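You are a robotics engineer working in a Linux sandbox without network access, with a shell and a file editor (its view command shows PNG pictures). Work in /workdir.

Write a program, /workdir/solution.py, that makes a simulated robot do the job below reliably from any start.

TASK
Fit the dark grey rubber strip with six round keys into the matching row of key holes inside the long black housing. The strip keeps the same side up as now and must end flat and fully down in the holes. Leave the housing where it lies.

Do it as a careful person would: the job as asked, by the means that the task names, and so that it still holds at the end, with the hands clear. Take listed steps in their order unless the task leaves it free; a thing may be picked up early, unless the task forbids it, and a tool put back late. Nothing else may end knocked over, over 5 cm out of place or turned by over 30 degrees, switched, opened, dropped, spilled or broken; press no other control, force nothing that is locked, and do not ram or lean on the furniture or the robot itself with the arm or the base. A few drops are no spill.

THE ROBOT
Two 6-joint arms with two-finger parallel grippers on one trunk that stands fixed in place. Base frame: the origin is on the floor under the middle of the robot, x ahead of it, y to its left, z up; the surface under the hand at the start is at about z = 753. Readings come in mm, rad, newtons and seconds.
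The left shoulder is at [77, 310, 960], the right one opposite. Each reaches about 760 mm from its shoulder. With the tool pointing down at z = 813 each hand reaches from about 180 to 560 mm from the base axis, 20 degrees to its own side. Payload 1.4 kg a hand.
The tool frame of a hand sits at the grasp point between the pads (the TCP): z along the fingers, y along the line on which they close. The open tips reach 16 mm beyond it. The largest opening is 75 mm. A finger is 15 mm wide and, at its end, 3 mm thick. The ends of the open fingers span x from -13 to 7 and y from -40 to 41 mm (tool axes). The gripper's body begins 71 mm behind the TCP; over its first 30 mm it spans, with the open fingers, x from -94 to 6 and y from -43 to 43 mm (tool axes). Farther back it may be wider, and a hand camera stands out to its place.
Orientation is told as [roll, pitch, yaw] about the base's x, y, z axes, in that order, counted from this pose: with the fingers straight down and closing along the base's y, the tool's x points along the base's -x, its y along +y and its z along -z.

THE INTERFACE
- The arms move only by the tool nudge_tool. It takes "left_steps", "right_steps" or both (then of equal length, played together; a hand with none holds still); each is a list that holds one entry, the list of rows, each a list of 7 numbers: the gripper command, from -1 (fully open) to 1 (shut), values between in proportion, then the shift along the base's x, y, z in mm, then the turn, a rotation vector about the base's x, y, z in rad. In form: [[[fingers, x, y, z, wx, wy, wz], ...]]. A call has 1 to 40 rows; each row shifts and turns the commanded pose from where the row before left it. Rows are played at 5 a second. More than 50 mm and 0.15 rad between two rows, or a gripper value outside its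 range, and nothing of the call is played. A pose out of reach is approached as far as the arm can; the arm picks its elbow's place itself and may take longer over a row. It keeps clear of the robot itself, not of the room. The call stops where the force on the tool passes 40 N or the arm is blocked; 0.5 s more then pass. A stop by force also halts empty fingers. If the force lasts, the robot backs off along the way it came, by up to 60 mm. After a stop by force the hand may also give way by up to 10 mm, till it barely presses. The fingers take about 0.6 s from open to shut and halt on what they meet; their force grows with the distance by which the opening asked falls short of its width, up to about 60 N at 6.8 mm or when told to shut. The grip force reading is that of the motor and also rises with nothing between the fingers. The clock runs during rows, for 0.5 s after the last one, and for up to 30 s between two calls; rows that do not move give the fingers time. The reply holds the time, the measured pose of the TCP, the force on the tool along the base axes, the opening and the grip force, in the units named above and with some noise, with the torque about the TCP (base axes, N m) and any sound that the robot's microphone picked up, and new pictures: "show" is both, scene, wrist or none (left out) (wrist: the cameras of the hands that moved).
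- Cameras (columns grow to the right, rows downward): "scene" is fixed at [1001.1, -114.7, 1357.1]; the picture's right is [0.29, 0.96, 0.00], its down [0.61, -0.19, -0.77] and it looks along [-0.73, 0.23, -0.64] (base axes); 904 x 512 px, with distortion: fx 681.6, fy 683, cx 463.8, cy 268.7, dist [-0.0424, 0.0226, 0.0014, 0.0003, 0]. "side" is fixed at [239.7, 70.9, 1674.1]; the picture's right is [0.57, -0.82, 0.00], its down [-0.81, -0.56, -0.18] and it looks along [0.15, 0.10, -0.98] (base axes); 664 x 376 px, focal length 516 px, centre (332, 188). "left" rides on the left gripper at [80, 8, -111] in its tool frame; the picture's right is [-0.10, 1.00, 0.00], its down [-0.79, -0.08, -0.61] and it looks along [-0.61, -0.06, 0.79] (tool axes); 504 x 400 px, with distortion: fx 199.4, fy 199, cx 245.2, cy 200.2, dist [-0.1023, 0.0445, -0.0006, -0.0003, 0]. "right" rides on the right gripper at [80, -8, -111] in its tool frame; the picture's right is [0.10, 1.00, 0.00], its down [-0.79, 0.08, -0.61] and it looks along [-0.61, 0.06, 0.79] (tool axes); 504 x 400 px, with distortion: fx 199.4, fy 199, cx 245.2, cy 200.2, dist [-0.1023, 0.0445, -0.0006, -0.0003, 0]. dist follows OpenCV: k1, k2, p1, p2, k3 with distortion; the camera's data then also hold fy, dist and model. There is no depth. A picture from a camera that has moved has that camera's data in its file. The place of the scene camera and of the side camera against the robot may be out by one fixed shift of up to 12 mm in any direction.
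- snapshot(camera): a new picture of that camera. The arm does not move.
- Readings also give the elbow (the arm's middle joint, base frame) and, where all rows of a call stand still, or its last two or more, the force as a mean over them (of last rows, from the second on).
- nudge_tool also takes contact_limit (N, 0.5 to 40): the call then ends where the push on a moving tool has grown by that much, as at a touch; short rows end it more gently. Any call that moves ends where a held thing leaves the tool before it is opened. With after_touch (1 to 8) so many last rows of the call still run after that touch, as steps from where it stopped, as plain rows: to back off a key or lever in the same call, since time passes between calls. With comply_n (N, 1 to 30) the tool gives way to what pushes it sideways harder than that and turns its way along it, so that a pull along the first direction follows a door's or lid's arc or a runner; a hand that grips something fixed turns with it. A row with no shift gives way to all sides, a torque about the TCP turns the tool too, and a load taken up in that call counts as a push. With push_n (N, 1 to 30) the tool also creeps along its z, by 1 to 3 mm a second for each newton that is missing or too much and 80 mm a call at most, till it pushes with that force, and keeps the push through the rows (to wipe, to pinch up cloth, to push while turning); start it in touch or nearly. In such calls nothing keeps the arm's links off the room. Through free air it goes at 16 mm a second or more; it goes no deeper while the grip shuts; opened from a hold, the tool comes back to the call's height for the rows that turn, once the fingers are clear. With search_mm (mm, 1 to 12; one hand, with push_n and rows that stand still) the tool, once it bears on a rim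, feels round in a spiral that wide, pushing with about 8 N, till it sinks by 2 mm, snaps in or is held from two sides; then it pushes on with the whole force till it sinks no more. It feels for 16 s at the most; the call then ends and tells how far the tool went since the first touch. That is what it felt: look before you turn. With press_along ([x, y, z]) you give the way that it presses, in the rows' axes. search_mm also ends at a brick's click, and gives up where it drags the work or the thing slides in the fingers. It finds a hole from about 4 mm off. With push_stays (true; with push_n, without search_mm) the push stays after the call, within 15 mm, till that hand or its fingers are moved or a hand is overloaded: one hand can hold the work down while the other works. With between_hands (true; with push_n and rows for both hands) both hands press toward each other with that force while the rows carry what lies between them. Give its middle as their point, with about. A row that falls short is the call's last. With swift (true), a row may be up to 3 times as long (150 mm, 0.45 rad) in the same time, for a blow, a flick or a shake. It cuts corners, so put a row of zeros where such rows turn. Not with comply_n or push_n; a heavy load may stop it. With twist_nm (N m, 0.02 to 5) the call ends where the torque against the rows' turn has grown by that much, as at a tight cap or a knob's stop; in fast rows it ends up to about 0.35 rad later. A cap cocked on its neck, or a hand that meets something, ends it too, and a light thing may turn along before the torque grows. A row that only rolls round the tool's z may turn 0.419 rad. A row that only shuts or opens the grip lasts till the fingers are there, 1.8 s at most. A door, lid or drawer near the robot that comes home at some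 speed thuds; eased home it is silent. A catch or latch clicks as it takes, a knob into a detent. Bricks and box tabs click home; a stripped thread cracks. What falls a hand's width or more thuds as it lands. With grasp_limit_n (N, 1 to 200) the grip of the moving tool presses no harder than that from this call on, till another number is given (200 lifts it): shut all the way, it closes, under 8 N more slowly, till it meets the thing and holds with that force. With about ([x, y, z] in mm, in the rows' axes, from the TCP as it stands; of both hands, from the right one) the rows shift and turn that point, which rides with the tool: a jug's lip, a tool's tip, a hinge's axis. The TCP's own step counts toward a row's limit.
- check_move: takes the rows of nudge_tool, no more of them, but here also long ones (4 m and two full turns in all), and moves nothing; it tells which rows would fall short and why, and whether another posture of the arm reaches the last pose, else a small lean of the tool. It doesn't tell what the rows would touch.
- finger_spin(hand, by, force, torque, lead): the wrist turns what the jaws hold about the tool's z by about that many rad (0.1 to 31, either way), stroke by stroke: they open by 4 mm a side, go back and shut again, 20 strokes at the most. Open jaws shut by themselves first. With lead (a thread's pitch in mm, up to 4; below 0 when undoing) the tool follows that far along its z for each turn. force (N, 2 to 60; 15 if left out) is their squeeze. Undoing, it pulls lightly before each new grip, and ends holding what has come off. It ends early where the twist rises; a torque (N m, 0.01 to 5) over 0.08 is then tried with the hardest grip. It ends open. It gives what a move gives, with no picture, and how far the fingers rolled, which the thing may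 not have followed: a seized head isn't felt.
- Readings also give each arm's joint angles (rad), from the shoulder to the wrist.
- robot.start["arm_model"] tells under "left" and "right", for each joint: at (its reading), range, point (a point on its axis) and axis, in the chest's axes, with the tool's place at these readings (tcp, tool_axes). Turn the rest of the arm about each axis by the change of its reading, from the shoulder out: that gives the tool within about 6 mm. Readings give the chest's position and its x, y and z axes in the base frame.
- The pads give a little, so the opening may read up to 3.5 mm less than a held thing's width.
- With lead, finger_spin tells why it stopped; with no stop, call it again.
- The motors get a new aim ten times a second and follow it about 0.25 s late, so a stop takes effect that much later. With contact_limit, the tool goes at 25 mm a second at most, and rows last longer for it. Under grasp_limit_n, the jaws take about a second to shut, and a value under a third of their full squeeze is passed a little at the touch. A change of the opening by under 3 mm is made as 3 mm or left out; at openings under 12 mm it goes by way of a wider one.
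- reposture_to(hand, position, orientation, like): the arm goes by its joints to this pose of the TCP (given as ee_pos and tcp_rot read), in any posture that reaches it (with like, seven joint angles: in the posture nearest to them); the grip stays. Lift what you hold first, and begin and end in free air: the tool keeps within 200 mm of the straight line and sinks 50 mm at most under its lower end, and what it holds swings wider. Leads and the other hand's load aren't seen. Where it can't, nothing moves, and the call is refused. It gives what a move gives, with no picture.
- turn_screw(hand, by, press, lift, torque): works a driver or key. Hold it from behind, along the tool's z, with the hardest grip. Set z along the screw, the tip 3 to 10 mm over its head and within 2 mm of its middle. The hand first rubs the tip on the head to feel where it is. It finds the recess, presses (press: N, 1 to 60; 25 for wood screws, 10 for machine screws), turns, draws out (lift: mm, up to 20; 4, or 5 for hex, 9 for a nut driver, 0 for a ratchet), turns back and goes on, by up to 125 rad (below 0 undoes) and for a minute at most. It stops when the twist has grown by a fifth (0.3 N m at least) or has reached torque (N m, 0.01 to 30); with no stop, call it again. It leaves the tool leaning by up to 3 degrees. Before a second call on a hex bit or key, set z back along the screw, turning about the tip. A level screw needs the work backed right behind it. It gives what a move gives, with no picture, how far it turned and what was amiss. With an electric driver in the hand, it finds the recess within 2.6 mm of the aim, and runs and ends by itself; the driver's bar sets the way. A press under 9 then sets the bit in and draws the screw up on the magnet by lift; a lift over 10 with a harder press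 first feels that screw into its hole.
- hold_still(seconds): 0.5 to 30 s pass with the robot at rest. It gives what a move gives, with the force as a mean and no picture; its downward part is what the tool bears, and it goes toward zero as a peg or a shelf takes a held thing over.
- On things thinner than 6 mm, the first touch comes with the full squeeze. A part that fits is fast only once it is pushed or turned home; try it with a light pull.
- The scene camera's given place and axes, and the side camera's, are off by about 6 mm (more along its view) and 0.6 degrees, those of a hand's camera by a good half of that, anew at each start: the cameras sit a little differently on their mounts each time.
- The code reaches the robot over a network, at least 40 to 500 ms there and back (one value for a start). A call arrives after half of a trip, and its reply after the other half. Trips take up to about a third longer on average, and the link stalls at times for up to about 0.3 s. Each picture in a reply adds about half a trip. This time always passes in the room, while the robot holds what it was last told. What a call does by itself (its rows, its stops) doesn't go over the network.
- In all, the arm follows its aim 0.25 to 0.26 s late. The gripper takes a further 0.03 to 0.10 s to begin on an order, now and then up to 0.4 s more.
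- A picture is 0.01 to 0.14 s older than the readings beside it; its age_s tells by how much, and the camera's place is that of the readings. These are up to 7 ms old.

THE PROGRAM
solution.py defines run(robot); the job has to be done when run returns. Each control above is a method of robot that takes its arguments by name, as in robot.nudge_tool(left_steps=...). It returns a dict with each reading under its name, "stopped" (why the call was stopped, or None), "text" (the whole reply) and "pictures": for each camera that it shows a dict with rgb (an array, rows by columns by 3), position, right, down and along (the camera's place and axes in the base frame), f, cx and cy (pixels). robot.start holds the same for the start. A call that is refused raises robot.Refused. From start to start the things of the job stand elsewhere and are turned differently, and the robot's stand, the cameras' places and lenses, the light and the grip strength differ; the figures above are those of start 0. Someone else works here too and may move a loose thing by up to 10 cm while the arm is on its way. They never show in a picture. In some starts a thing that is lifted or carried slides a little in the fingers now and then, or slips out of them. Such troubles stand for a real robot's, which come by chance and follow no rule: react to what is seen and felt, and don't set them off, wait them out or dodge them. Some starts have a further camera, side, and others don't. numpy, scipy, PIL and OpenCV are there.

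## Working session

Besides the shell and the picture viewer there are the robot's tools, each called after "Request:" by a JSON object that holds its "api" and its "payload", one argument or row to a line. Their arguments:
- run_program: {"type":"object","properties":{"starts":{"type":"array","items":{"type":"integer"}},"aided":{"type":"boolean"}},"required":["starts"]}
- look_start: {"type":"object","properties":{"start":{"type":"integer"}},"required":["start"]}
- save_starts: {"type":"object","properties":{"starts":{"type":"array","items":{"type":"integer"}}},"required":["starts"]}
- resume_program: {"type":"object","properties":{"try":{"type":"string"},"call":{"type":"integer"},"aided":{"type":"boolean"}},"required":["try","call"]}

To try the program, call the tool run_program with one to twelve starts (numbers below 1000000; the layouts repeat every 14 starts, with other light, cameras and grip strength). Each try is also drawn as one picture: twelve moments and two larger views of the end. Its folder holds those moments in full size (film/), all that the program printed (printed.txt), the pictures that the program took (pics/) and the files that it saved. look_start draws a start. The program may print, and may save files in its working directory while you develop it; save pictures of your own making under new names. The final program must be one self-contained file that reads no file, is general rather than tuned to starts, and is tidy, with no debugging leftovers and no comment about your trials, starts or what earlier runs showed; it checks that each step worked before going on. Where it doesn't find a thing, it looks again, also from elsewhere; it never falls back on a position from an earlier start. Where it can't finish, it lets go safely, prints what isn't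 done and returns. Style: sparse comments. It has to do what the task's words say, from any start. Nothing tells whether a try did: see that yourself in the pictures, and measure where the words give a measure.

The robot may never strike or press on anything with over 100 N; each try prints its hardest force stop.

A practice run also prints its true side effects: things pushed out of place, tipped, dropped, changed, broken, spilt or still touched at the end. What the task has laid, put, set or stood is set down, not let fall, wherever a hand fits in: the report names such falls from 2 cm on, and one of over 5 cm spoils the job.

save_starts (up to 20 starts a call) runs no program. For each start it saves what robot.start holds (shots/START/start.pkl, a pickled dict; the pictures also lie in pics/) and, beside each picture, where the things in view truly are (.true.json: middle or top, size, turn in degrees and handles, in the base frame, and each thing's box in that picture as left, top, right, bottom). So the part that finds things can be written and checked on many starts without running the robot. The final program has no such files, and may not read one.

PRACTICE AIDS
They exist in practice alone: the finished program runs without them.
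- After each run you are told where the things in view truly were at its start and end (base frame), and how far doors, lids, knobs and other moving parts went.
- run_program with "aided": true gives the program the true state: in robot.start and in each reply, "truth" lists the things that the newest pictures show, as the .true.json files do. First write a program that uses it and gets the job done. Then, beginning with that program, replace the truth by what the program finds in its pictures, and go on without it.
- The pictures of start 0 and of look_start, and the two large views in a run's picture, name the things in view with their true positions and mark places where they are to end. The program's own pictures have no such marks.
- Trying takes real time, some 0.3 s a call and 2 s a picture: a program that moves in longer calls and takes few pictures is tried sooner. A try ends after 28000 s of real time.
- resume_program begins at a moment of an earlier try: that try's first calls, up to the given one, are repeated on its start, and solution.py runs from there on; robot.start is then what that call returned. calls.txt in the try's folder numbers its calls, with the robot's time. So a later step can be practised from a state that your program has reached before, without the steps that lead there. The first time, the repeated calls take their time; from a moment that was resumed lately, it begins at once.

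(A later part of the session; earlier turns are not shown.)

```bash
cd /workdir; ls; ls src dev; wc -l src/*; grep NOTE runs/030*/log.txt | head -80
```

```text
dev
pics
runs
shots
solution.py
src
start0
dev:
BA.pkl
D.pkl
D2.pkl
L.py
M.pkl
S.pkl
V.pkl
arm.py
b1.py
ba.py
base.py
brief.sh
cam.py
clean.py
cs.pkl
devtools.py
e1.py
e10.py
e2.py
e3.py
e4.py
e5.py
e6.py
e7.py
e8.py
e9.py
f1.py
fr.py
ins.py
j1.py
j2.py
j3.py
j4.py
j5.py
j6.py
j7.py
j8.py
j9.py
k1.py
k2.py
k3.py
k4.py
k5.py
k6.py
lg.sh
lib.py
m1.py
m2.py
m3.py
m4.py
m5.py
m6.py
m7.py
mk.sh
p1.py
q1.py
q2.py
q3.py
q4.py
q5.py
r2.py
reach.py
s1.py
s2.py
src_023
src_024
src_026
sub.py
t1.py
t10.py
t2.py
t3.py
t4.py
t5.py
t6.py
t7.py
t8.py
t9.py
view.py
vis0.py
vis1.py
wm.py
x1.py
x2.py
x3.py
x4.py
x5.py
x6.py
x7.py
x8.py

src:
a_base.py
b_vision.py
c_arm.py
d_job.py
   82 src/a_base.py
  145 src/b_vision.py
  166 src/c_arm.py
  392 src/d_job.py
  785 total
runs/030_start27/log.txt:[53] NOTE DROP [-3 -2 11] tilt 0 H [405.0, -16.0, 755.0]
runs/030_start27/log.txt:[56] NOTE rel [3.12 1.61 8.81]
runs/030_start27/log.txt:[60] NOTE 1 tip [2.9 2.  7.7] [-3 -1 10] tilt 3 H [405.0, -16.0, 755.0]
runs/030_start27/log.txt:[62] NOTE 0.3 tip [ 1.5 -2.5  5.9] [-3  1 10] tilt 15 H [405.0, -16.0, 753.0]
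runs/030_start27/log.txt:[64] NOTE -0.3 tip [ 1.4 -2.8  6.8] [-3  1 10] tilt 15 H [405.0, -16.0, 753.0]
runs/030_start27/log.txt:[66] NOTE -1 tip [ 0.7 -2.9  6.2] [-3  1 10] tilt 15 H [405.0, -16.0, 753.0]
runs/030_start27/log.txt:[70] NOTE rel [2.81 1.33 8.88]
runs/030_start27/log.txt:[74] NOTE 1 tip [2.  0.4 6.2] [-3  0 10] tilt 6 H [405.0, -16.0, 755.0]
runs/030_start27/log.txt:[76] NOTE 0.3 tip [ 1.  -2.9  4.9] [-3  1 11] tilt 14 H [405.0, -16.0, 753.0]
runs/030_start27/log.txt:[78] NOTE -0.3 tip [ 1.3 -3.2  5.5] [-3  2 10] tilt 15 H [405.0, -16.0, 753.0]
runs/030_start27/log.txt:[80] NOTE -1 tip [ 0.4 -3.6  4.5] [-3  2 10] tilt 15 H [405.0, -16.0, 753.0]
runs/030_start27/log.txt:[84] NOTE rel [2.6  1.16 8.83]
runs/030_start27/log.txt:[88] NOTE 1 tip [ 4.6 -3.3  5.8] [-3  1 10] tilt 9 H [405.0, -16.0, 754.0]
runs/030_start27/log.txt:[90] NOTE 0.3 tip [ 3.9 -5.   5. ] [-3  1 11] tilt 13 H [405.0, -16.0, 753.0]
runs/030_start27/log.txt:[92] NOTE -0.3 tip [ 3.  -6.   4.4] [-3  2 10] tilt 15 H [405.0, -16.0, 753.0]
runs/030_start27/log.txt:[94] NOTE -1 tip [ 2.4 -6.   4.6] [-3  2 10] tilt 15 H [405.0, -16.0, 753.0]
runs/030_start27/log.txt:[98] NOTE rel [2.1  0.92 9.27]
runs/030_start27/log.txt:[102] NOTE 1 tip [1.7 0.2 7.1] [-2 -1 11] tilt 1 H [405.0, -16.0, 755.0]
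runs/030_start27/log.txt:[104] NOTE 0.3 tip [ 0.5 -3.1  5.7] [-2  1 10] tilt 10 H [405.0, -16.0, 754.0]
runs/030_start27/log.txt:[106] NOTE -0.3 tip [ 1.1 -4.2  5.6] [-3  2 10] tilt 15 H [405.0, -16.0, 753.0]
runs/030_start27/log.txt:[108] NOTE -1 tip [-0.1 -4.7  4.4] [-3  2 10] tilt 15 H [405.0, -16.0, 753.0]
runs/030_start29/log.txt:[90] NOTE DROP [-1 -3  9] tilt 33 H [435.0, -105.0, 755.0]
runs/030_start29/log.txt:[93] NOTE rel [0.62 1.83 5.67]
runs/030_start29/log.txt:[97] NOTE 1 tip [0.8 0.8 6.7] [-1 -3  9] tilt 33 H [435.0, -105.0, 755.0]
runs/030_start29/log.txt:[99] NOTE 0.3 tip [0.9 0.7 6.5] [-1 -3  9] tilt 34 H [435.0, -105.0, 755.0]
runs/030_start29/log.txt:[101] NOTE -0.3 tip [ 0.2 -2.7  4.4] [-1 -1  9] tilt 48 H [435.0, -105.0, 753.0]
runs/030_start29/log.txt:[103] NOTE -1 tip [-0.1 -2.1  4.6] [-1 -1  9] tilt 47 H [435.0, -105.0, 753.0]
runs/030_start29/log.txt:[107] NOTE rel [0.43 1.6  5.93]
runs/030_start29/log.txt:[111] NOTE 1 tip [-0.8  1.7  7.3] [-1 -2  9] tilt 33 H [435.0, -104.0, 755.0]
runs/030_start29/log.txt:[113] NOTE 0.3 tip [0.2 0.9 7. ] [-1 -3  9] tilt 30 H [435.0, -104.0, 755.0]
runs/030_start29/log.txt:[115] NOTE -0.3 tip [0.2 1.  6.8] [-1 -2  9] tilt 30 H [435.0, -104.0, 755.0]
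runs/030_start29/log.txt:[117] NOTE -1 tip [0.7 0.5 7.3] [-1 -2  9] tilt 30 H [435.0, -104.0, 755.0]
runs/030_start29/log.txt:[121] NOTE rel [0.41 1.16 6.04]
runs/030_start29/log.txt:[125] NOTE 1 tip [1.  1.1 7.1] [-1 -2  9] tilt 32 H [435.0, -104.0, 755.0]
runs/030_start29/log.txt:[127] NOTE 0.3 tip [ 0.3 -2.6  4.9] [-1 -0  9] tilt 44 H [435.0, -104.0, 753.0]
runs/030_start29/log.txt:[129] NOTE -0.3 tip [-2.2 -4.8  1.8] [-1 -0  8] tilt 43 H [435.0, -104.0, 754.0]
runs/030_start29/log.txt:[131] NOTE -1 tip [-1.9 -5.3  1.6] [-1 -0  8] tilt 43 H [435.0, -104.0, 754.0]
runs/030_start29/log.txt:[135] NOTE rel [0.71 1.03 5.33]
runs/030_start29/log.txt:[139] NOTE 1 tip [-0.2  1.4  7.8] [-1 -2  9] tilt 31 H [435.0, -104.0, 755.0]
runs/030_start29/log.txt:[141] NOTE 0.3 tip [-0.1  1.1  7.4] [-1 -2  9] tilt 31 H [435.0, -104.0, 755.0]
runs/030_start29/log.txt:[143] NOTE -0.3 tip [-0.1 -0.3  6.7] [-2 -1  9] tilt 35 H [435.0, -104.0, 754.0]
runs/030_start29/log.txt:[145] NOTE -1 tip [-3.  -5.8  1.9] [-1 -0  9] tilt 43 H [435.0, -104.0, 753.0]
runs/030_start30/log.txt:[44] NOTE DROP [-2 -3 11] tilt 0 H [392.0, -78.0, 755.0]
runs/030_start30/log.txt:[47] NOTE rel [-2.61 -2.9   8.19]
runs/030_start30/log.txt:[51] NOTE 1 tip [-2.2 -0.9  6.4] [-2 -1 10] tilt 11 H [392.0, -78.0, 754.0]
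runs/030_start30/log.txt:[53] NOTE 0.3 tip [-2.8  1.3  6.2] [-2  0 11] tilt 15 H [392.0, -78.0, 753.0]
runs/030_start30/log.txt:[55] NOTE -0.3 tip [-1.9  0.6  6.2] [-2  0 11] tilt 15 H [392.0, -78.0, 753.0]
runs/030_start30/log.txt:[57] NOTE -1 tip [-2.8  1.8  5.9] [-2  0 11] tilt 15 H [392.0, -78.0, 753.0]
runs/030_start30/log.txt:[61] NOTE rel [-2.78 -2.44  8.78]
runs/030_start30/log.txt:[65] NOTE 1 tip [-3.2 -1.7  7.5] [-3 -2 10] tilt 3 H [393.0, -78.0, 755.0]
runs/030_start30/log.txt:[67] NOTE 0.3 tip [-2.9  1.4  5.6] [-3  0 11] tilt 15 H [393.0, -78.0, 753.0]
runs/030_start30/log.txt:[69] NOTE -0.3 tip [-2.6  1.1  5.5] [-3  0 11] tilt 15 H [393.0, -78.0, 753.0]
runs/030_start30/log.txt:[71] NOTE -1 tip [-2.9  2.1  5.6] [-3  0 11] tilt 15 H [393.0, -78.0, 753.0]
runs/030_start30/log.txt:[75] NOTE rel [-2.79 -2.09  8.91]
runs/030_start30/log.txt:[79] NOTE 1 tip [-3.2 -0.7  7. ] [-3 -1 11] tilt 9 H [393.0, -78.0, 754.0]
runs/030_start30/log.txt:[81] NOTE 0.3 tip [-2.7  0.1  6.8] [-3  0 11] tilt 13 H [393.0, -78.0, 753.0]
runs/030_start30/log.txt:[83] NOTE -0.3 tip [-2.6  1.   6.5] [-3  1 11] tilt 15 H [393.0, -78.0, 753.0]
runs/030_start30/log.txt:[85] NOTE -1 tip [-2.  -0.1  6.4] [-3  1 11] tilt 15 H [393.0, -78.0, 753.0]
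runs/030_start30/log.txt:[89] NOTE rel [-2.61 -1.8   8.58]
runs/030_start30/log.txt:[93] NOTE 1 tip [-2.3 -1.3  7.1] [-2 -1 10] tilt 4 H [393.0, -78.0, 755.0]
runs/030_start30/log.txt:[95] NOTE 0.3 tip [-2.1  1.4  6.2] [-2  1 10] tilt 15 H [393.0, -78.0, 753.0]
runs/030_start30/log.txt:[97] NOTE -0.3 tip [-1.8  1.   6.1] [-2  1 10] tilt 15 H [393.0, -78.0, 753.0]
runs/030_start30/log.txt:[99] NOTE -1 tip [-2.   1.9  5.7] [-2  1 10] tilt 15 H [393.0, -78.0, 753.0]
runs/030_start31/log.txt:[46] NOTE DROP [ 1 -1  5] tilt 0 H [441.0, -61.0, 755.0]
runs/030_start31/log.txt:[48] NOTE OK
runs/030_start37/log.txt:[107] NOTE DROP [-0  1  9] tilt 28 H [413.0, -82.0, 755.0]
runs/030_start37/log.txt:[110] NOTE rel [-0.29  0.06  5.44]
runs/030_start37/log.txt:[114] NOTE 1 tip [-0.8  0.1  5.4] [-0  3  8] tilt 21 H [413.0, -82.0, 754.0]
runs/030_start37/log.txt:[116] NOTE 0.3 tip [-0.1  0.4  4.4] [-0  3  8] tilt 18 H [413.0, -82.0, 754.0]
runs/030_start37/log.txt:[118] NOTE -0.3 tip [-0.1  0.3  3.4] [-1  4  8] tilt 14 H [413.0, -82.0, 753.0]
runs/030_start37/log.txt:[120] NOTE -1 tip [-0.   0.4  3. ] [-1  4  8] tilt 13 H [413.0, -82.0, 753.0]
runs/030_start37/log.txt:[124] NOTE rel [-0.1  -0.07  5.07]
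runs/030_start37/log.txt:[128] NOTE 1 tip [-0.3  0.9  3.8] [-0  3  8] tilt 18 H [413.0, -82.0, 754.0]
runs/030_start37/log.txt:[130] NOTE 0.3 tip [0.9 0.3 2.4] [-1  4  8] tilt 13 H [413.0, -82.0, 753.0]
runs/030_start37/log.txt:[132] NOTE -0.3 tip [0.2 1.2 2.3] [-0  3  8] tilt 13 H [413.0, -82.0, 753.0]
runs/030_start37/log.txt:[134] NOTE -1 tip [0.1 1.2 2.2] [-0  3  8] tilt 13 H [413.0, -82.0, 753.0]
runs/030_start37/log.txt:[138] NOTE rel [-0.4  -0.33  5.27]
runs/030_start37/log.txt:[142] NOTE 1 tip [-1.3 -0.7  4.7] [-0  2  8] tilt 23 H [413.0, -82.0, 755.0]
runs/030_start37/log.txt:[144] NOTE 0.3 tip [-1.1 -0.6  4.4] [-0  2  8] tilt 22 H [413.0, -82.0, 755.0]
runs/030_start37/log.txt:[146] NOTE -0.3 tip [-1.2 -0.5  4.3] [-0  2  8] tilt 22 H [413.0, -82.0, 755.0]
```

```bash
cd /workdir; cat src/d_job.py
```

```text
def row_of(housing):
    """The frame of the row of holes, with x away from the robot."""
    return housing if housing.R[0, 0] > 0 else housing @ HALF_TURN


def over_seat(housing, height):
    """The strip with its keys this high over their seat, leaning away from the housing's wall."""
    wall = np.sign(housing.R[0, 0])
    lean = rot(EX * ROLL * wall)
    return row_of(housing) @ Pose((SEAT + height - 7) * EZ + 7 * lean[:, 2] - EY * wall * (height > 15), lean)


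def fit_of(strip):
    """For a strip in the row's frame: how far the worse end key is off its hole, and how far above its seat."""
    ends = np.outer(ROW[[0, -1]], EX)
    return norm((strip @ (ends - 7 * EZ) - ends)[:, :2], axis=1).max(), (strip @ ends)[:, 2].max() - SEAT


class Job:
    def __init__(self, robot):
        self.robot = robot
        self.arms = [Arm(robot, 'left'), Arm(robot, 'right')]
        self.arm = None
        self.housing = None
        self.keys = STRIP
        self.held = None  # the strip in the tool frame, as long as it may be between the fingers
        self.source = None  # where it last lay on the mat
        self.inserter = None  # the arm and tilt that last took it to the housing

    def park(self, arm):
        place = Pose([260, 400 if arm.side == 'left' else -400, 980], DOWN)
        if norm(arm.pose.p - place.p) > 30:
            arm.rise(HIGH)
            arm.move(place)

    def use(self, arm):
        for other in self.arms:
            if other is not arm:
                self.park(other)
        self.arm = arm

    def fixed_views(self):
        for name in ('side', 'scene'):
            if name in self.robot.start['pictures']:
                yield View(self.robot.snapshot(camera=name)['pictures'][name])

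    def views(self):
        if self.arm:
            yield self.arm.look()
        yield from self.fixed_views()
        self.use(None)
        yield from self.fixed_views()
        for k, x, y in [(0, 430, 90), (1, 430, -70), (1, 490, -10), (0, 490, 160), (0, 360, 20), (1, 370, -150)]:
            self.use(self.arms[k])
            self.arm.move(self.arm.nearest(Pose([x, y, 900], rot(-EY * 0.2) @ DOWN)))
            yield self.arm.look()

    def locate(self, name, find):
        height = TABLE + TOP
        for view in self.views():
            pose = find(view, Pose([430, 20, height]), (240, 300))
            if pose:
                eye = view.pose.p
                say('located', name, ps(pose), eye, tru())
                return Pose(eye + (pose.p - eye) * (eye[2] - height) / (eye[2] - pose.p[2]), rot(EZ * pose.yaw))
        raise Setback('the %s was not found' % name)

    def reaching(self, places, tilts, bend=0.9):
        """The arm and the least forward tilt of its fingers that reach all these places."""
        for tilt in np.radians(tilts):
            for arm in sorted(self.arms, key=lambda a: a is not self.arm):
                if all(arm.reaches(place @ arm.grasp(tilt), bend) for place in places):
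                    return arm, tilt

    def bare_places(self, strip):
        """Places beside the housing with room for the strip and the fingers; the strip's own place counts as bare."""
        self.use(None)
        views, found = list(self.fixed_views()), []
        room = np.stack(np.broadcast_arrays(np.arange(-60.0, 61, 4), np.arange(-40.0, 41, 4)[:, None], -TOP), -1)
        for y in (54, -90, 62, -98, 72, -108, 85, -120, 100, -140):
            for x in sorted(range(-96, 97, 12), key=abs):
                place = Pose([*(self.housing @ [x, y, 0])[:2], TABLE + TOP], self.housing.flat().R)
                bare = np.all(np.abs((strip.inv @ place @ room)[..., :2]) < [90, 26], -1)
                for view in views:
                    bare |= view.shows_mat(place @ room)
                if bare.mean() > 0.985:
                    found.append(place)
        return found

    def plan(self, strip, may_relay):
        """Arm and tilt for the insertion, and the move, if any, that first lays the strip within better reach."""
        seat, steep, shallow = over_seat(self.housing, 0), (8, 11, 14, 17), (20, 23, 26, 29, 32)
        direct = self.reaching([strip, seat], steep)
        if may_relay and not direct:
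            places = self.bare_places(strip)
            for tilts in (steep, shallow):
                for tilt in steep + shallow[:1]:
                    for place in places:
                        second = self.reaching([place, seat], [tilt], 0.95)
                        first = second and self.reaching([strip, place], tilts, 0.85)
                        if first:
                            return (*second, (*first, place))
        direct = direct or self.reaching([strip, seat], shallow) or self.reaching([strip, seat], shallow[::-1], 0.7)
        if not direct:
            raise Setback('the strip is out of reach')
        return (*direct, None)

    def calibrate(self, arm, tilt):
        """Brings the arm's readings into the frame in which the housing was located."""
        self.use(arm)
        known, self.housing = self.housing.flat(self.housing.yaw), None
        arm.grip_to(WIDE)
        for height in (100, 55):
            arm.move(arm.nearest(known.flat() @ arm.grasp(tilt) + height * EZ))
            view = arm.look()
            seen = view.fit(HOUSING, known, (0.05, 0.05, 0.05), 15)
            if not seen or len(seen.marks) < 14:
                seen = view.find_housing(Pose(known.p), 150)
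            say('housing', ps(seen), arm.pose.p)
            if not seen or norm(seen.p - known.p) > 60 or norm(log(known.R.T @ seen.R)) > 0.25:
                raise Setback('the housing is not where it was seen')
            arm.correct(seen, known)
        self.housing, arm.calibrated = known, True
        say('lean', arm.side, eul(arm.lean), arm.shift)
        arm.rise(HIGH)

    def see_housing(self, view):
        self.housing = view.fit(HOUSING, self.housing, (0.03, 0.01, 0.02), 8)
        if not self.housing or len(self.housing.marks) < 8:
            self.housing, self.arm.calibrated = None, False
            raise Setback('the housing is not where it was seen')
        return self.housing

    def see_strip(self, guess, reach):
        view, level = self.arm.look(), guess.flat(guess.yaw)
        strip = view.fit(self.keys, guess, (0.02, 0.1, 1), 10, level.R)
        if not strip or len(strip.marks) < 6:
            found = view.find_strip(Pose(guess.p), reach + 70)
            if found:
                found = found if found.R[:, 0] @ guess.R[:, 0] > 0 else found @ HALF_TURN
                strip = view.fit(self.keys, found, (0.02, 0.1, 1)) or strip
        say('strip', ps(strip), tru())
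        if not strip or len(strip.marks) < 5 or norm((strip.p - guess.p)[:2]) > reach:
            raise Setback('the strip is not where it was seen')
        return strip

    def approach(self, strip, hand, lowest):
        """Comes down over the strip. Its uneven keys make it seem to slope and to drift, which tells its ends apart."""
        arm, seen = self.arm, []
        self.keys = STRIP
        for height, reach in ((95, 45), (45, 12), (lowest, 8)):
            pose = strip.flat(strip.yaw) @ hand + height * EZ
            if height == lowest and not arm.reaches(pose, 0.65):
                raise Setback('the strip is farther off than it seemed')
            arm.move(pose if height == lowest else arm.nearest(pose))
            strip = self.see_strip(strip, reach)
            seen.append((strip, arm.pose.p))
        first, _, last = [pose.inv @ tcp - tcp @ strip.flat(strip.yaw).R for pose, tcp in seen]
        evidence = (first - last) @ [1, 0, 1.5] + 40 * sum(pose.R[2, 0] for pose, _ in seen) - 1.2
        self.keys = [('key', x * EX) for x in ROW + np.sign(evidence) * UNEVEN]
        say('direction', evidence, (first - last) @ [1, 0, 1.5], tru())
        return strip

    def gauge(self, strip):
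        """Learns where the fingertips are, as the camera sees it, by touching the mat beside the strip."""
        arm = self.arm
        arm.touch(30)
        strip = self.see_strip(strip, 6)
        tip = arm.tip + arm.pose.R[2] * (strip.p[2] - TOP - (arm.pose @ arm.tip)[2])
        say('tip', tip)
        if norm(tip - TIP) > 16:
            raise Setback('something is in the way of the fingers')
        arm.tip = tip
        return strip

    def pinch(self, strip, tilt, force):
        """Shuts the fingers on the strip, which also shows where their middle is."""
        arm = self.arm
        self.held = Pose(arm.pose.inv @ strip.p, arm.grasp(tilt).R.T @ rot(-EY * strip.R[2, 0]))
        arm.fingers(0, rows=9, grasp_limit_n=force)
        strip = self.check_grip(arm.look())
        arm.tip = np.array([arm.tip[0], self.held.p[1], arm.tip[2]])
        say('bite', self.bite(), arm.tip)
        return strip

    def pick(self, strip, tilt):
        """Takes the strip with the fingertips right down on the mat."""
        self.arm.grip_to(WIDE)
        strip = self.gauge(self.approach(strip, self.arm.grasp(tilt), 10))
        self.source = strip.flat(strip.yaw)
        return self.pinch(strip, tilt, 30)

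    def take(self, strip, tilt, bite, slack, roll=0.0):
        """Takes the strip at this bite, trying again till the camera confirms it."""
        arm = self.arm
        for _ in range(50):
            if self.held:
                arm.fingers(NARROW)
                self.held = None
            strip = self.see_strip(strip, 8)
            hand, level = arm.grasp(tilt, bite, roll), strip.flat(strip.yaw)
            miss = level.inv @ (arm.pose @ hand.inv).p
            say('miss', miss)
            if np.all(np.abs(miss) < [4, 2.5, slack]):
                strip = self.pinch(strip, tilt, 12)
                if abs(self.bite() - bite) < slack:
                    return
            else:
                lined_up = abs(miss[1]) < 1.5 or miss[2] < bite - 1.5
                arm.move(level @ hand + (0 if lined_up else bite + 3) * EZ, free=False)
        raise Setback('the fingers did not get the strip by its plate')

    def lift(self):
        arm = self.arm
        arm.rise(arm.pose.p[2] + max(15, self.source.p[2] + CARRY - (arm.pose @ self.held).p[2]), step=12)
        self.check_grip(arm.look())

    def bite(self):
        return -(self.held.inv @ self.arm.tip)[2]

    def check_grip(self, view):
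        arm = self.arm
        strip = view.fit(self.keys, arm.pose @ self.held, (0.003, 0.1, 0.05), 10)
        say('held', ps(strip and arm.pose.inv @ strip), arm.opening, strip and len(strip.marks), tru())
        if not strip or not 12 < arm.opening < 18:
            raise Setback('the strip does not lie right in the hand')
        self.held = arm.pose.inv @ strip
        return strip

    def set_down(self, place):
        arm = self.arm
        goal = Pose([*place.p[:2], self.source.p[2]], place.R) @ self.held.inv
        arm.rise(goal.p[2] + CARRY, step=12)
        arm.move(arm.nearest(goal + CARRY * EZ), step=20)
        arm.move(arm.nearest(goal + 7 * EZ), step=10)
        arm.touch(24)
        arm.fingers(WIDE)
        self.held = None
        arm.rise(HIGH, step=15)

    def compare(self, view, strip):
        """How the strip fits the holes, both taken from one picture."""
        rel = row_of(self.see_housing(view)).inv @ strip
        say('   rel', ps(rel), 'fit', np.array(fit_of(rel)), '| H', ps(self.housing))
        return fit_of(rel)

    def hover(self, height):
        arm = self.arm
        arm.move(over_seat(self.housing, height) @ self.held.inv, step=max(5, height / 2), free=height > 15)
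        view = arm.look()
        strip = self.check_grip(view)
        if self.bite() > 4.9:
            raise Setback('the strip has slid in the fingers')
        return self.compare(view, strip)

    def insert(self):
        for height, tolerance in ((CARRY - 3, 3.5), (19, 2.2)):
            if not any(self.hover(height)[0] < tolerance for _ in range(8)):
                raise Setback('the strip could not be lined up')
        self.arm.fingers(0, grasp_limit_n=50)
        height = 8.5
        for _ in range(30):
            off, above = self.hover(height)
            entered = above < 4.8
            # Fingertips nearer to the floor would wedge between the wall and the display's ribs.
            if entered and off < 2 and SEAT + above - self.bite() > 2:
                return
            height = 2.1 + self.bite() / 2 if entered or off < (1.0 if above > 6.2 else 1.5) else 8.5
        raise Setback('the keys did not enter the holes')

    def release(self):
        """Opens just enough to free the strip, and makes sure that the fingers do not take the housing along."""
        arm = self.arm
        away = rot(self.housing.R[:, 0] * ROLL) @ EZ
        for width in (17.6, 17.6, 18.0, 18.0):
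            arm.fingers(width)
            low, housing = arm.pose, self.see_housing(arm.look())
            for _ in range(4):
                arm.move(arm.pose + 4 * away, step=4, free=False)
                if arm.pose.p[2] > low.p[2] + 3:
                    break
            lifted = self.see_housing(arm.look()).p[2] - housing.p[2]
            say('release', arm.opening, 'rose', arm.pose.p - low.p, 'lifted', lifted, tru())
            if lifted < 0.6 * (arm.pose.p[2] - low.p[2]):
                self.held = None
                arm.move(arm.pose + 28 * away, step=10)
                arm.fingers(WIDE)
                return
            arm.move(low, step=4, free=False)
            arm.fingers(0)
            arm.move(low + 2.5 * away, step=4, free=False)
        raise Setback('the fingers stick in the housing')

    def seated(self):
        view = self.arm.look()
        strip = view.fit(self.keys, row_of(self.see_housing(view)) + SEAT * EZ, (0.003, 0.1, 0.05), 4)
        say('final', ps(strip), tru())
        if not strip or len(strip.marks) < 5:
            return False
        off, above = self.compare(view, strip)
        return off < 2.5 and above < 1.6

    def inspect(self, arm, tilt):
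        if not arm.calibrated:
            self.calibrate(arm, tilt)
        self.use(arm)
        arm.grip_to(WIDE)
        arm.move(row_of(self.housing) @ arm.grasp(tilt) + 48 * EZ)
        return self.seated()

    def take_out(self, strip, arm, tilt):
        """Brings a strip that lies askew in the housing back to the mat."""
        self.use(arm)
        side = (self.housing.inv @ strip.p)[1]
        roll = ROLL * np.sign(strip.R[:, 0] @ self.housing.R[:, 0]) * (1 if side > -18 else -1)
        arm.grip_to(NARROW)
        self.take(self.approach(strip, arm.grasp(tilt, roll=roll), 18), tilt, 4.0, 1.4, roll)
        self.lift()
        self.set_down(self.source)

    def clear(self):
        """Lays down what is held and lifts the hand away."""
        if self.held:
            self.arm.fingers(0, rows=9)
            if self.arm.opening > 4:
                self.set_down(self.source)
            self.held = None
        if self.arm:
            self.arm.rise(HIGH)

    def fetch(self):
        """Finds the strip and picks it up with the arm that will fit it."""
        may_relay = True
        for _ in range(8):
            strip = self.locate('strip', View.find_strip).flat()
            x, y, _ = self.housing.inv @ strip.p
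            if self.inserter and abs(x) < 150 and -58 < y < 22:
                say('NOTE take out', x, y)
                self.take_out(strip, *self.inserter)
                continue
            arm, tilt, relay = self.plan(strip, may_relay)
            say('PLAN', arm.side, np.degrees(tilt), relay and (relay[0].side, np.degrees(relay[1]), relay[2].p))
            if not arm.calibrated:
                self.calibrate(arm, tilt)
            elif relay and not relay[0].calibrated:
                self.calibrate(relay[0], 0.4)
            elif relay:
                self.use(relay[0])
                self.pick(strip, relay[1])
                self.lift()
                self.set_down(relay[2])
                may_relay = False
            else:
                self.use(arm)
                self.take(self.pick(strip, tilt), tilt, BITE, 0.75)
                self.lift()
                self.inserter = arm, tilt
                return
        raise Setback('the strip could not be picked up')

    def attempt(self):
        self.housing = self.housing or self.locate('housing', View.find_housing)
        if self.inserter:
            if self.inspect(*self.inserter):
                return
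            self.arm.rise(HIGH)
        self.fetch()
        self.insert()
        self.release()
        if not self.seated():
            raise Setback('the strip is not fully down in the holes')


def run(robot):
    job = Job(robot)
    for _ in range(12):
        try:
            job.clear()
            job.attempt()
            outcome = 'The strip is seated.'
            break
        except (Setback, robot.Refused) as setback:
            say('SETBACK', setback)
            outcome = 'The strip is not fitted: %s.' % setback
    try:
        job.clear()
        job.use(None)
    except (Setback, robot.Refused) as setback:
        outcome += ' The hands are not clear: %s.' % setback
    print(outcome)
```

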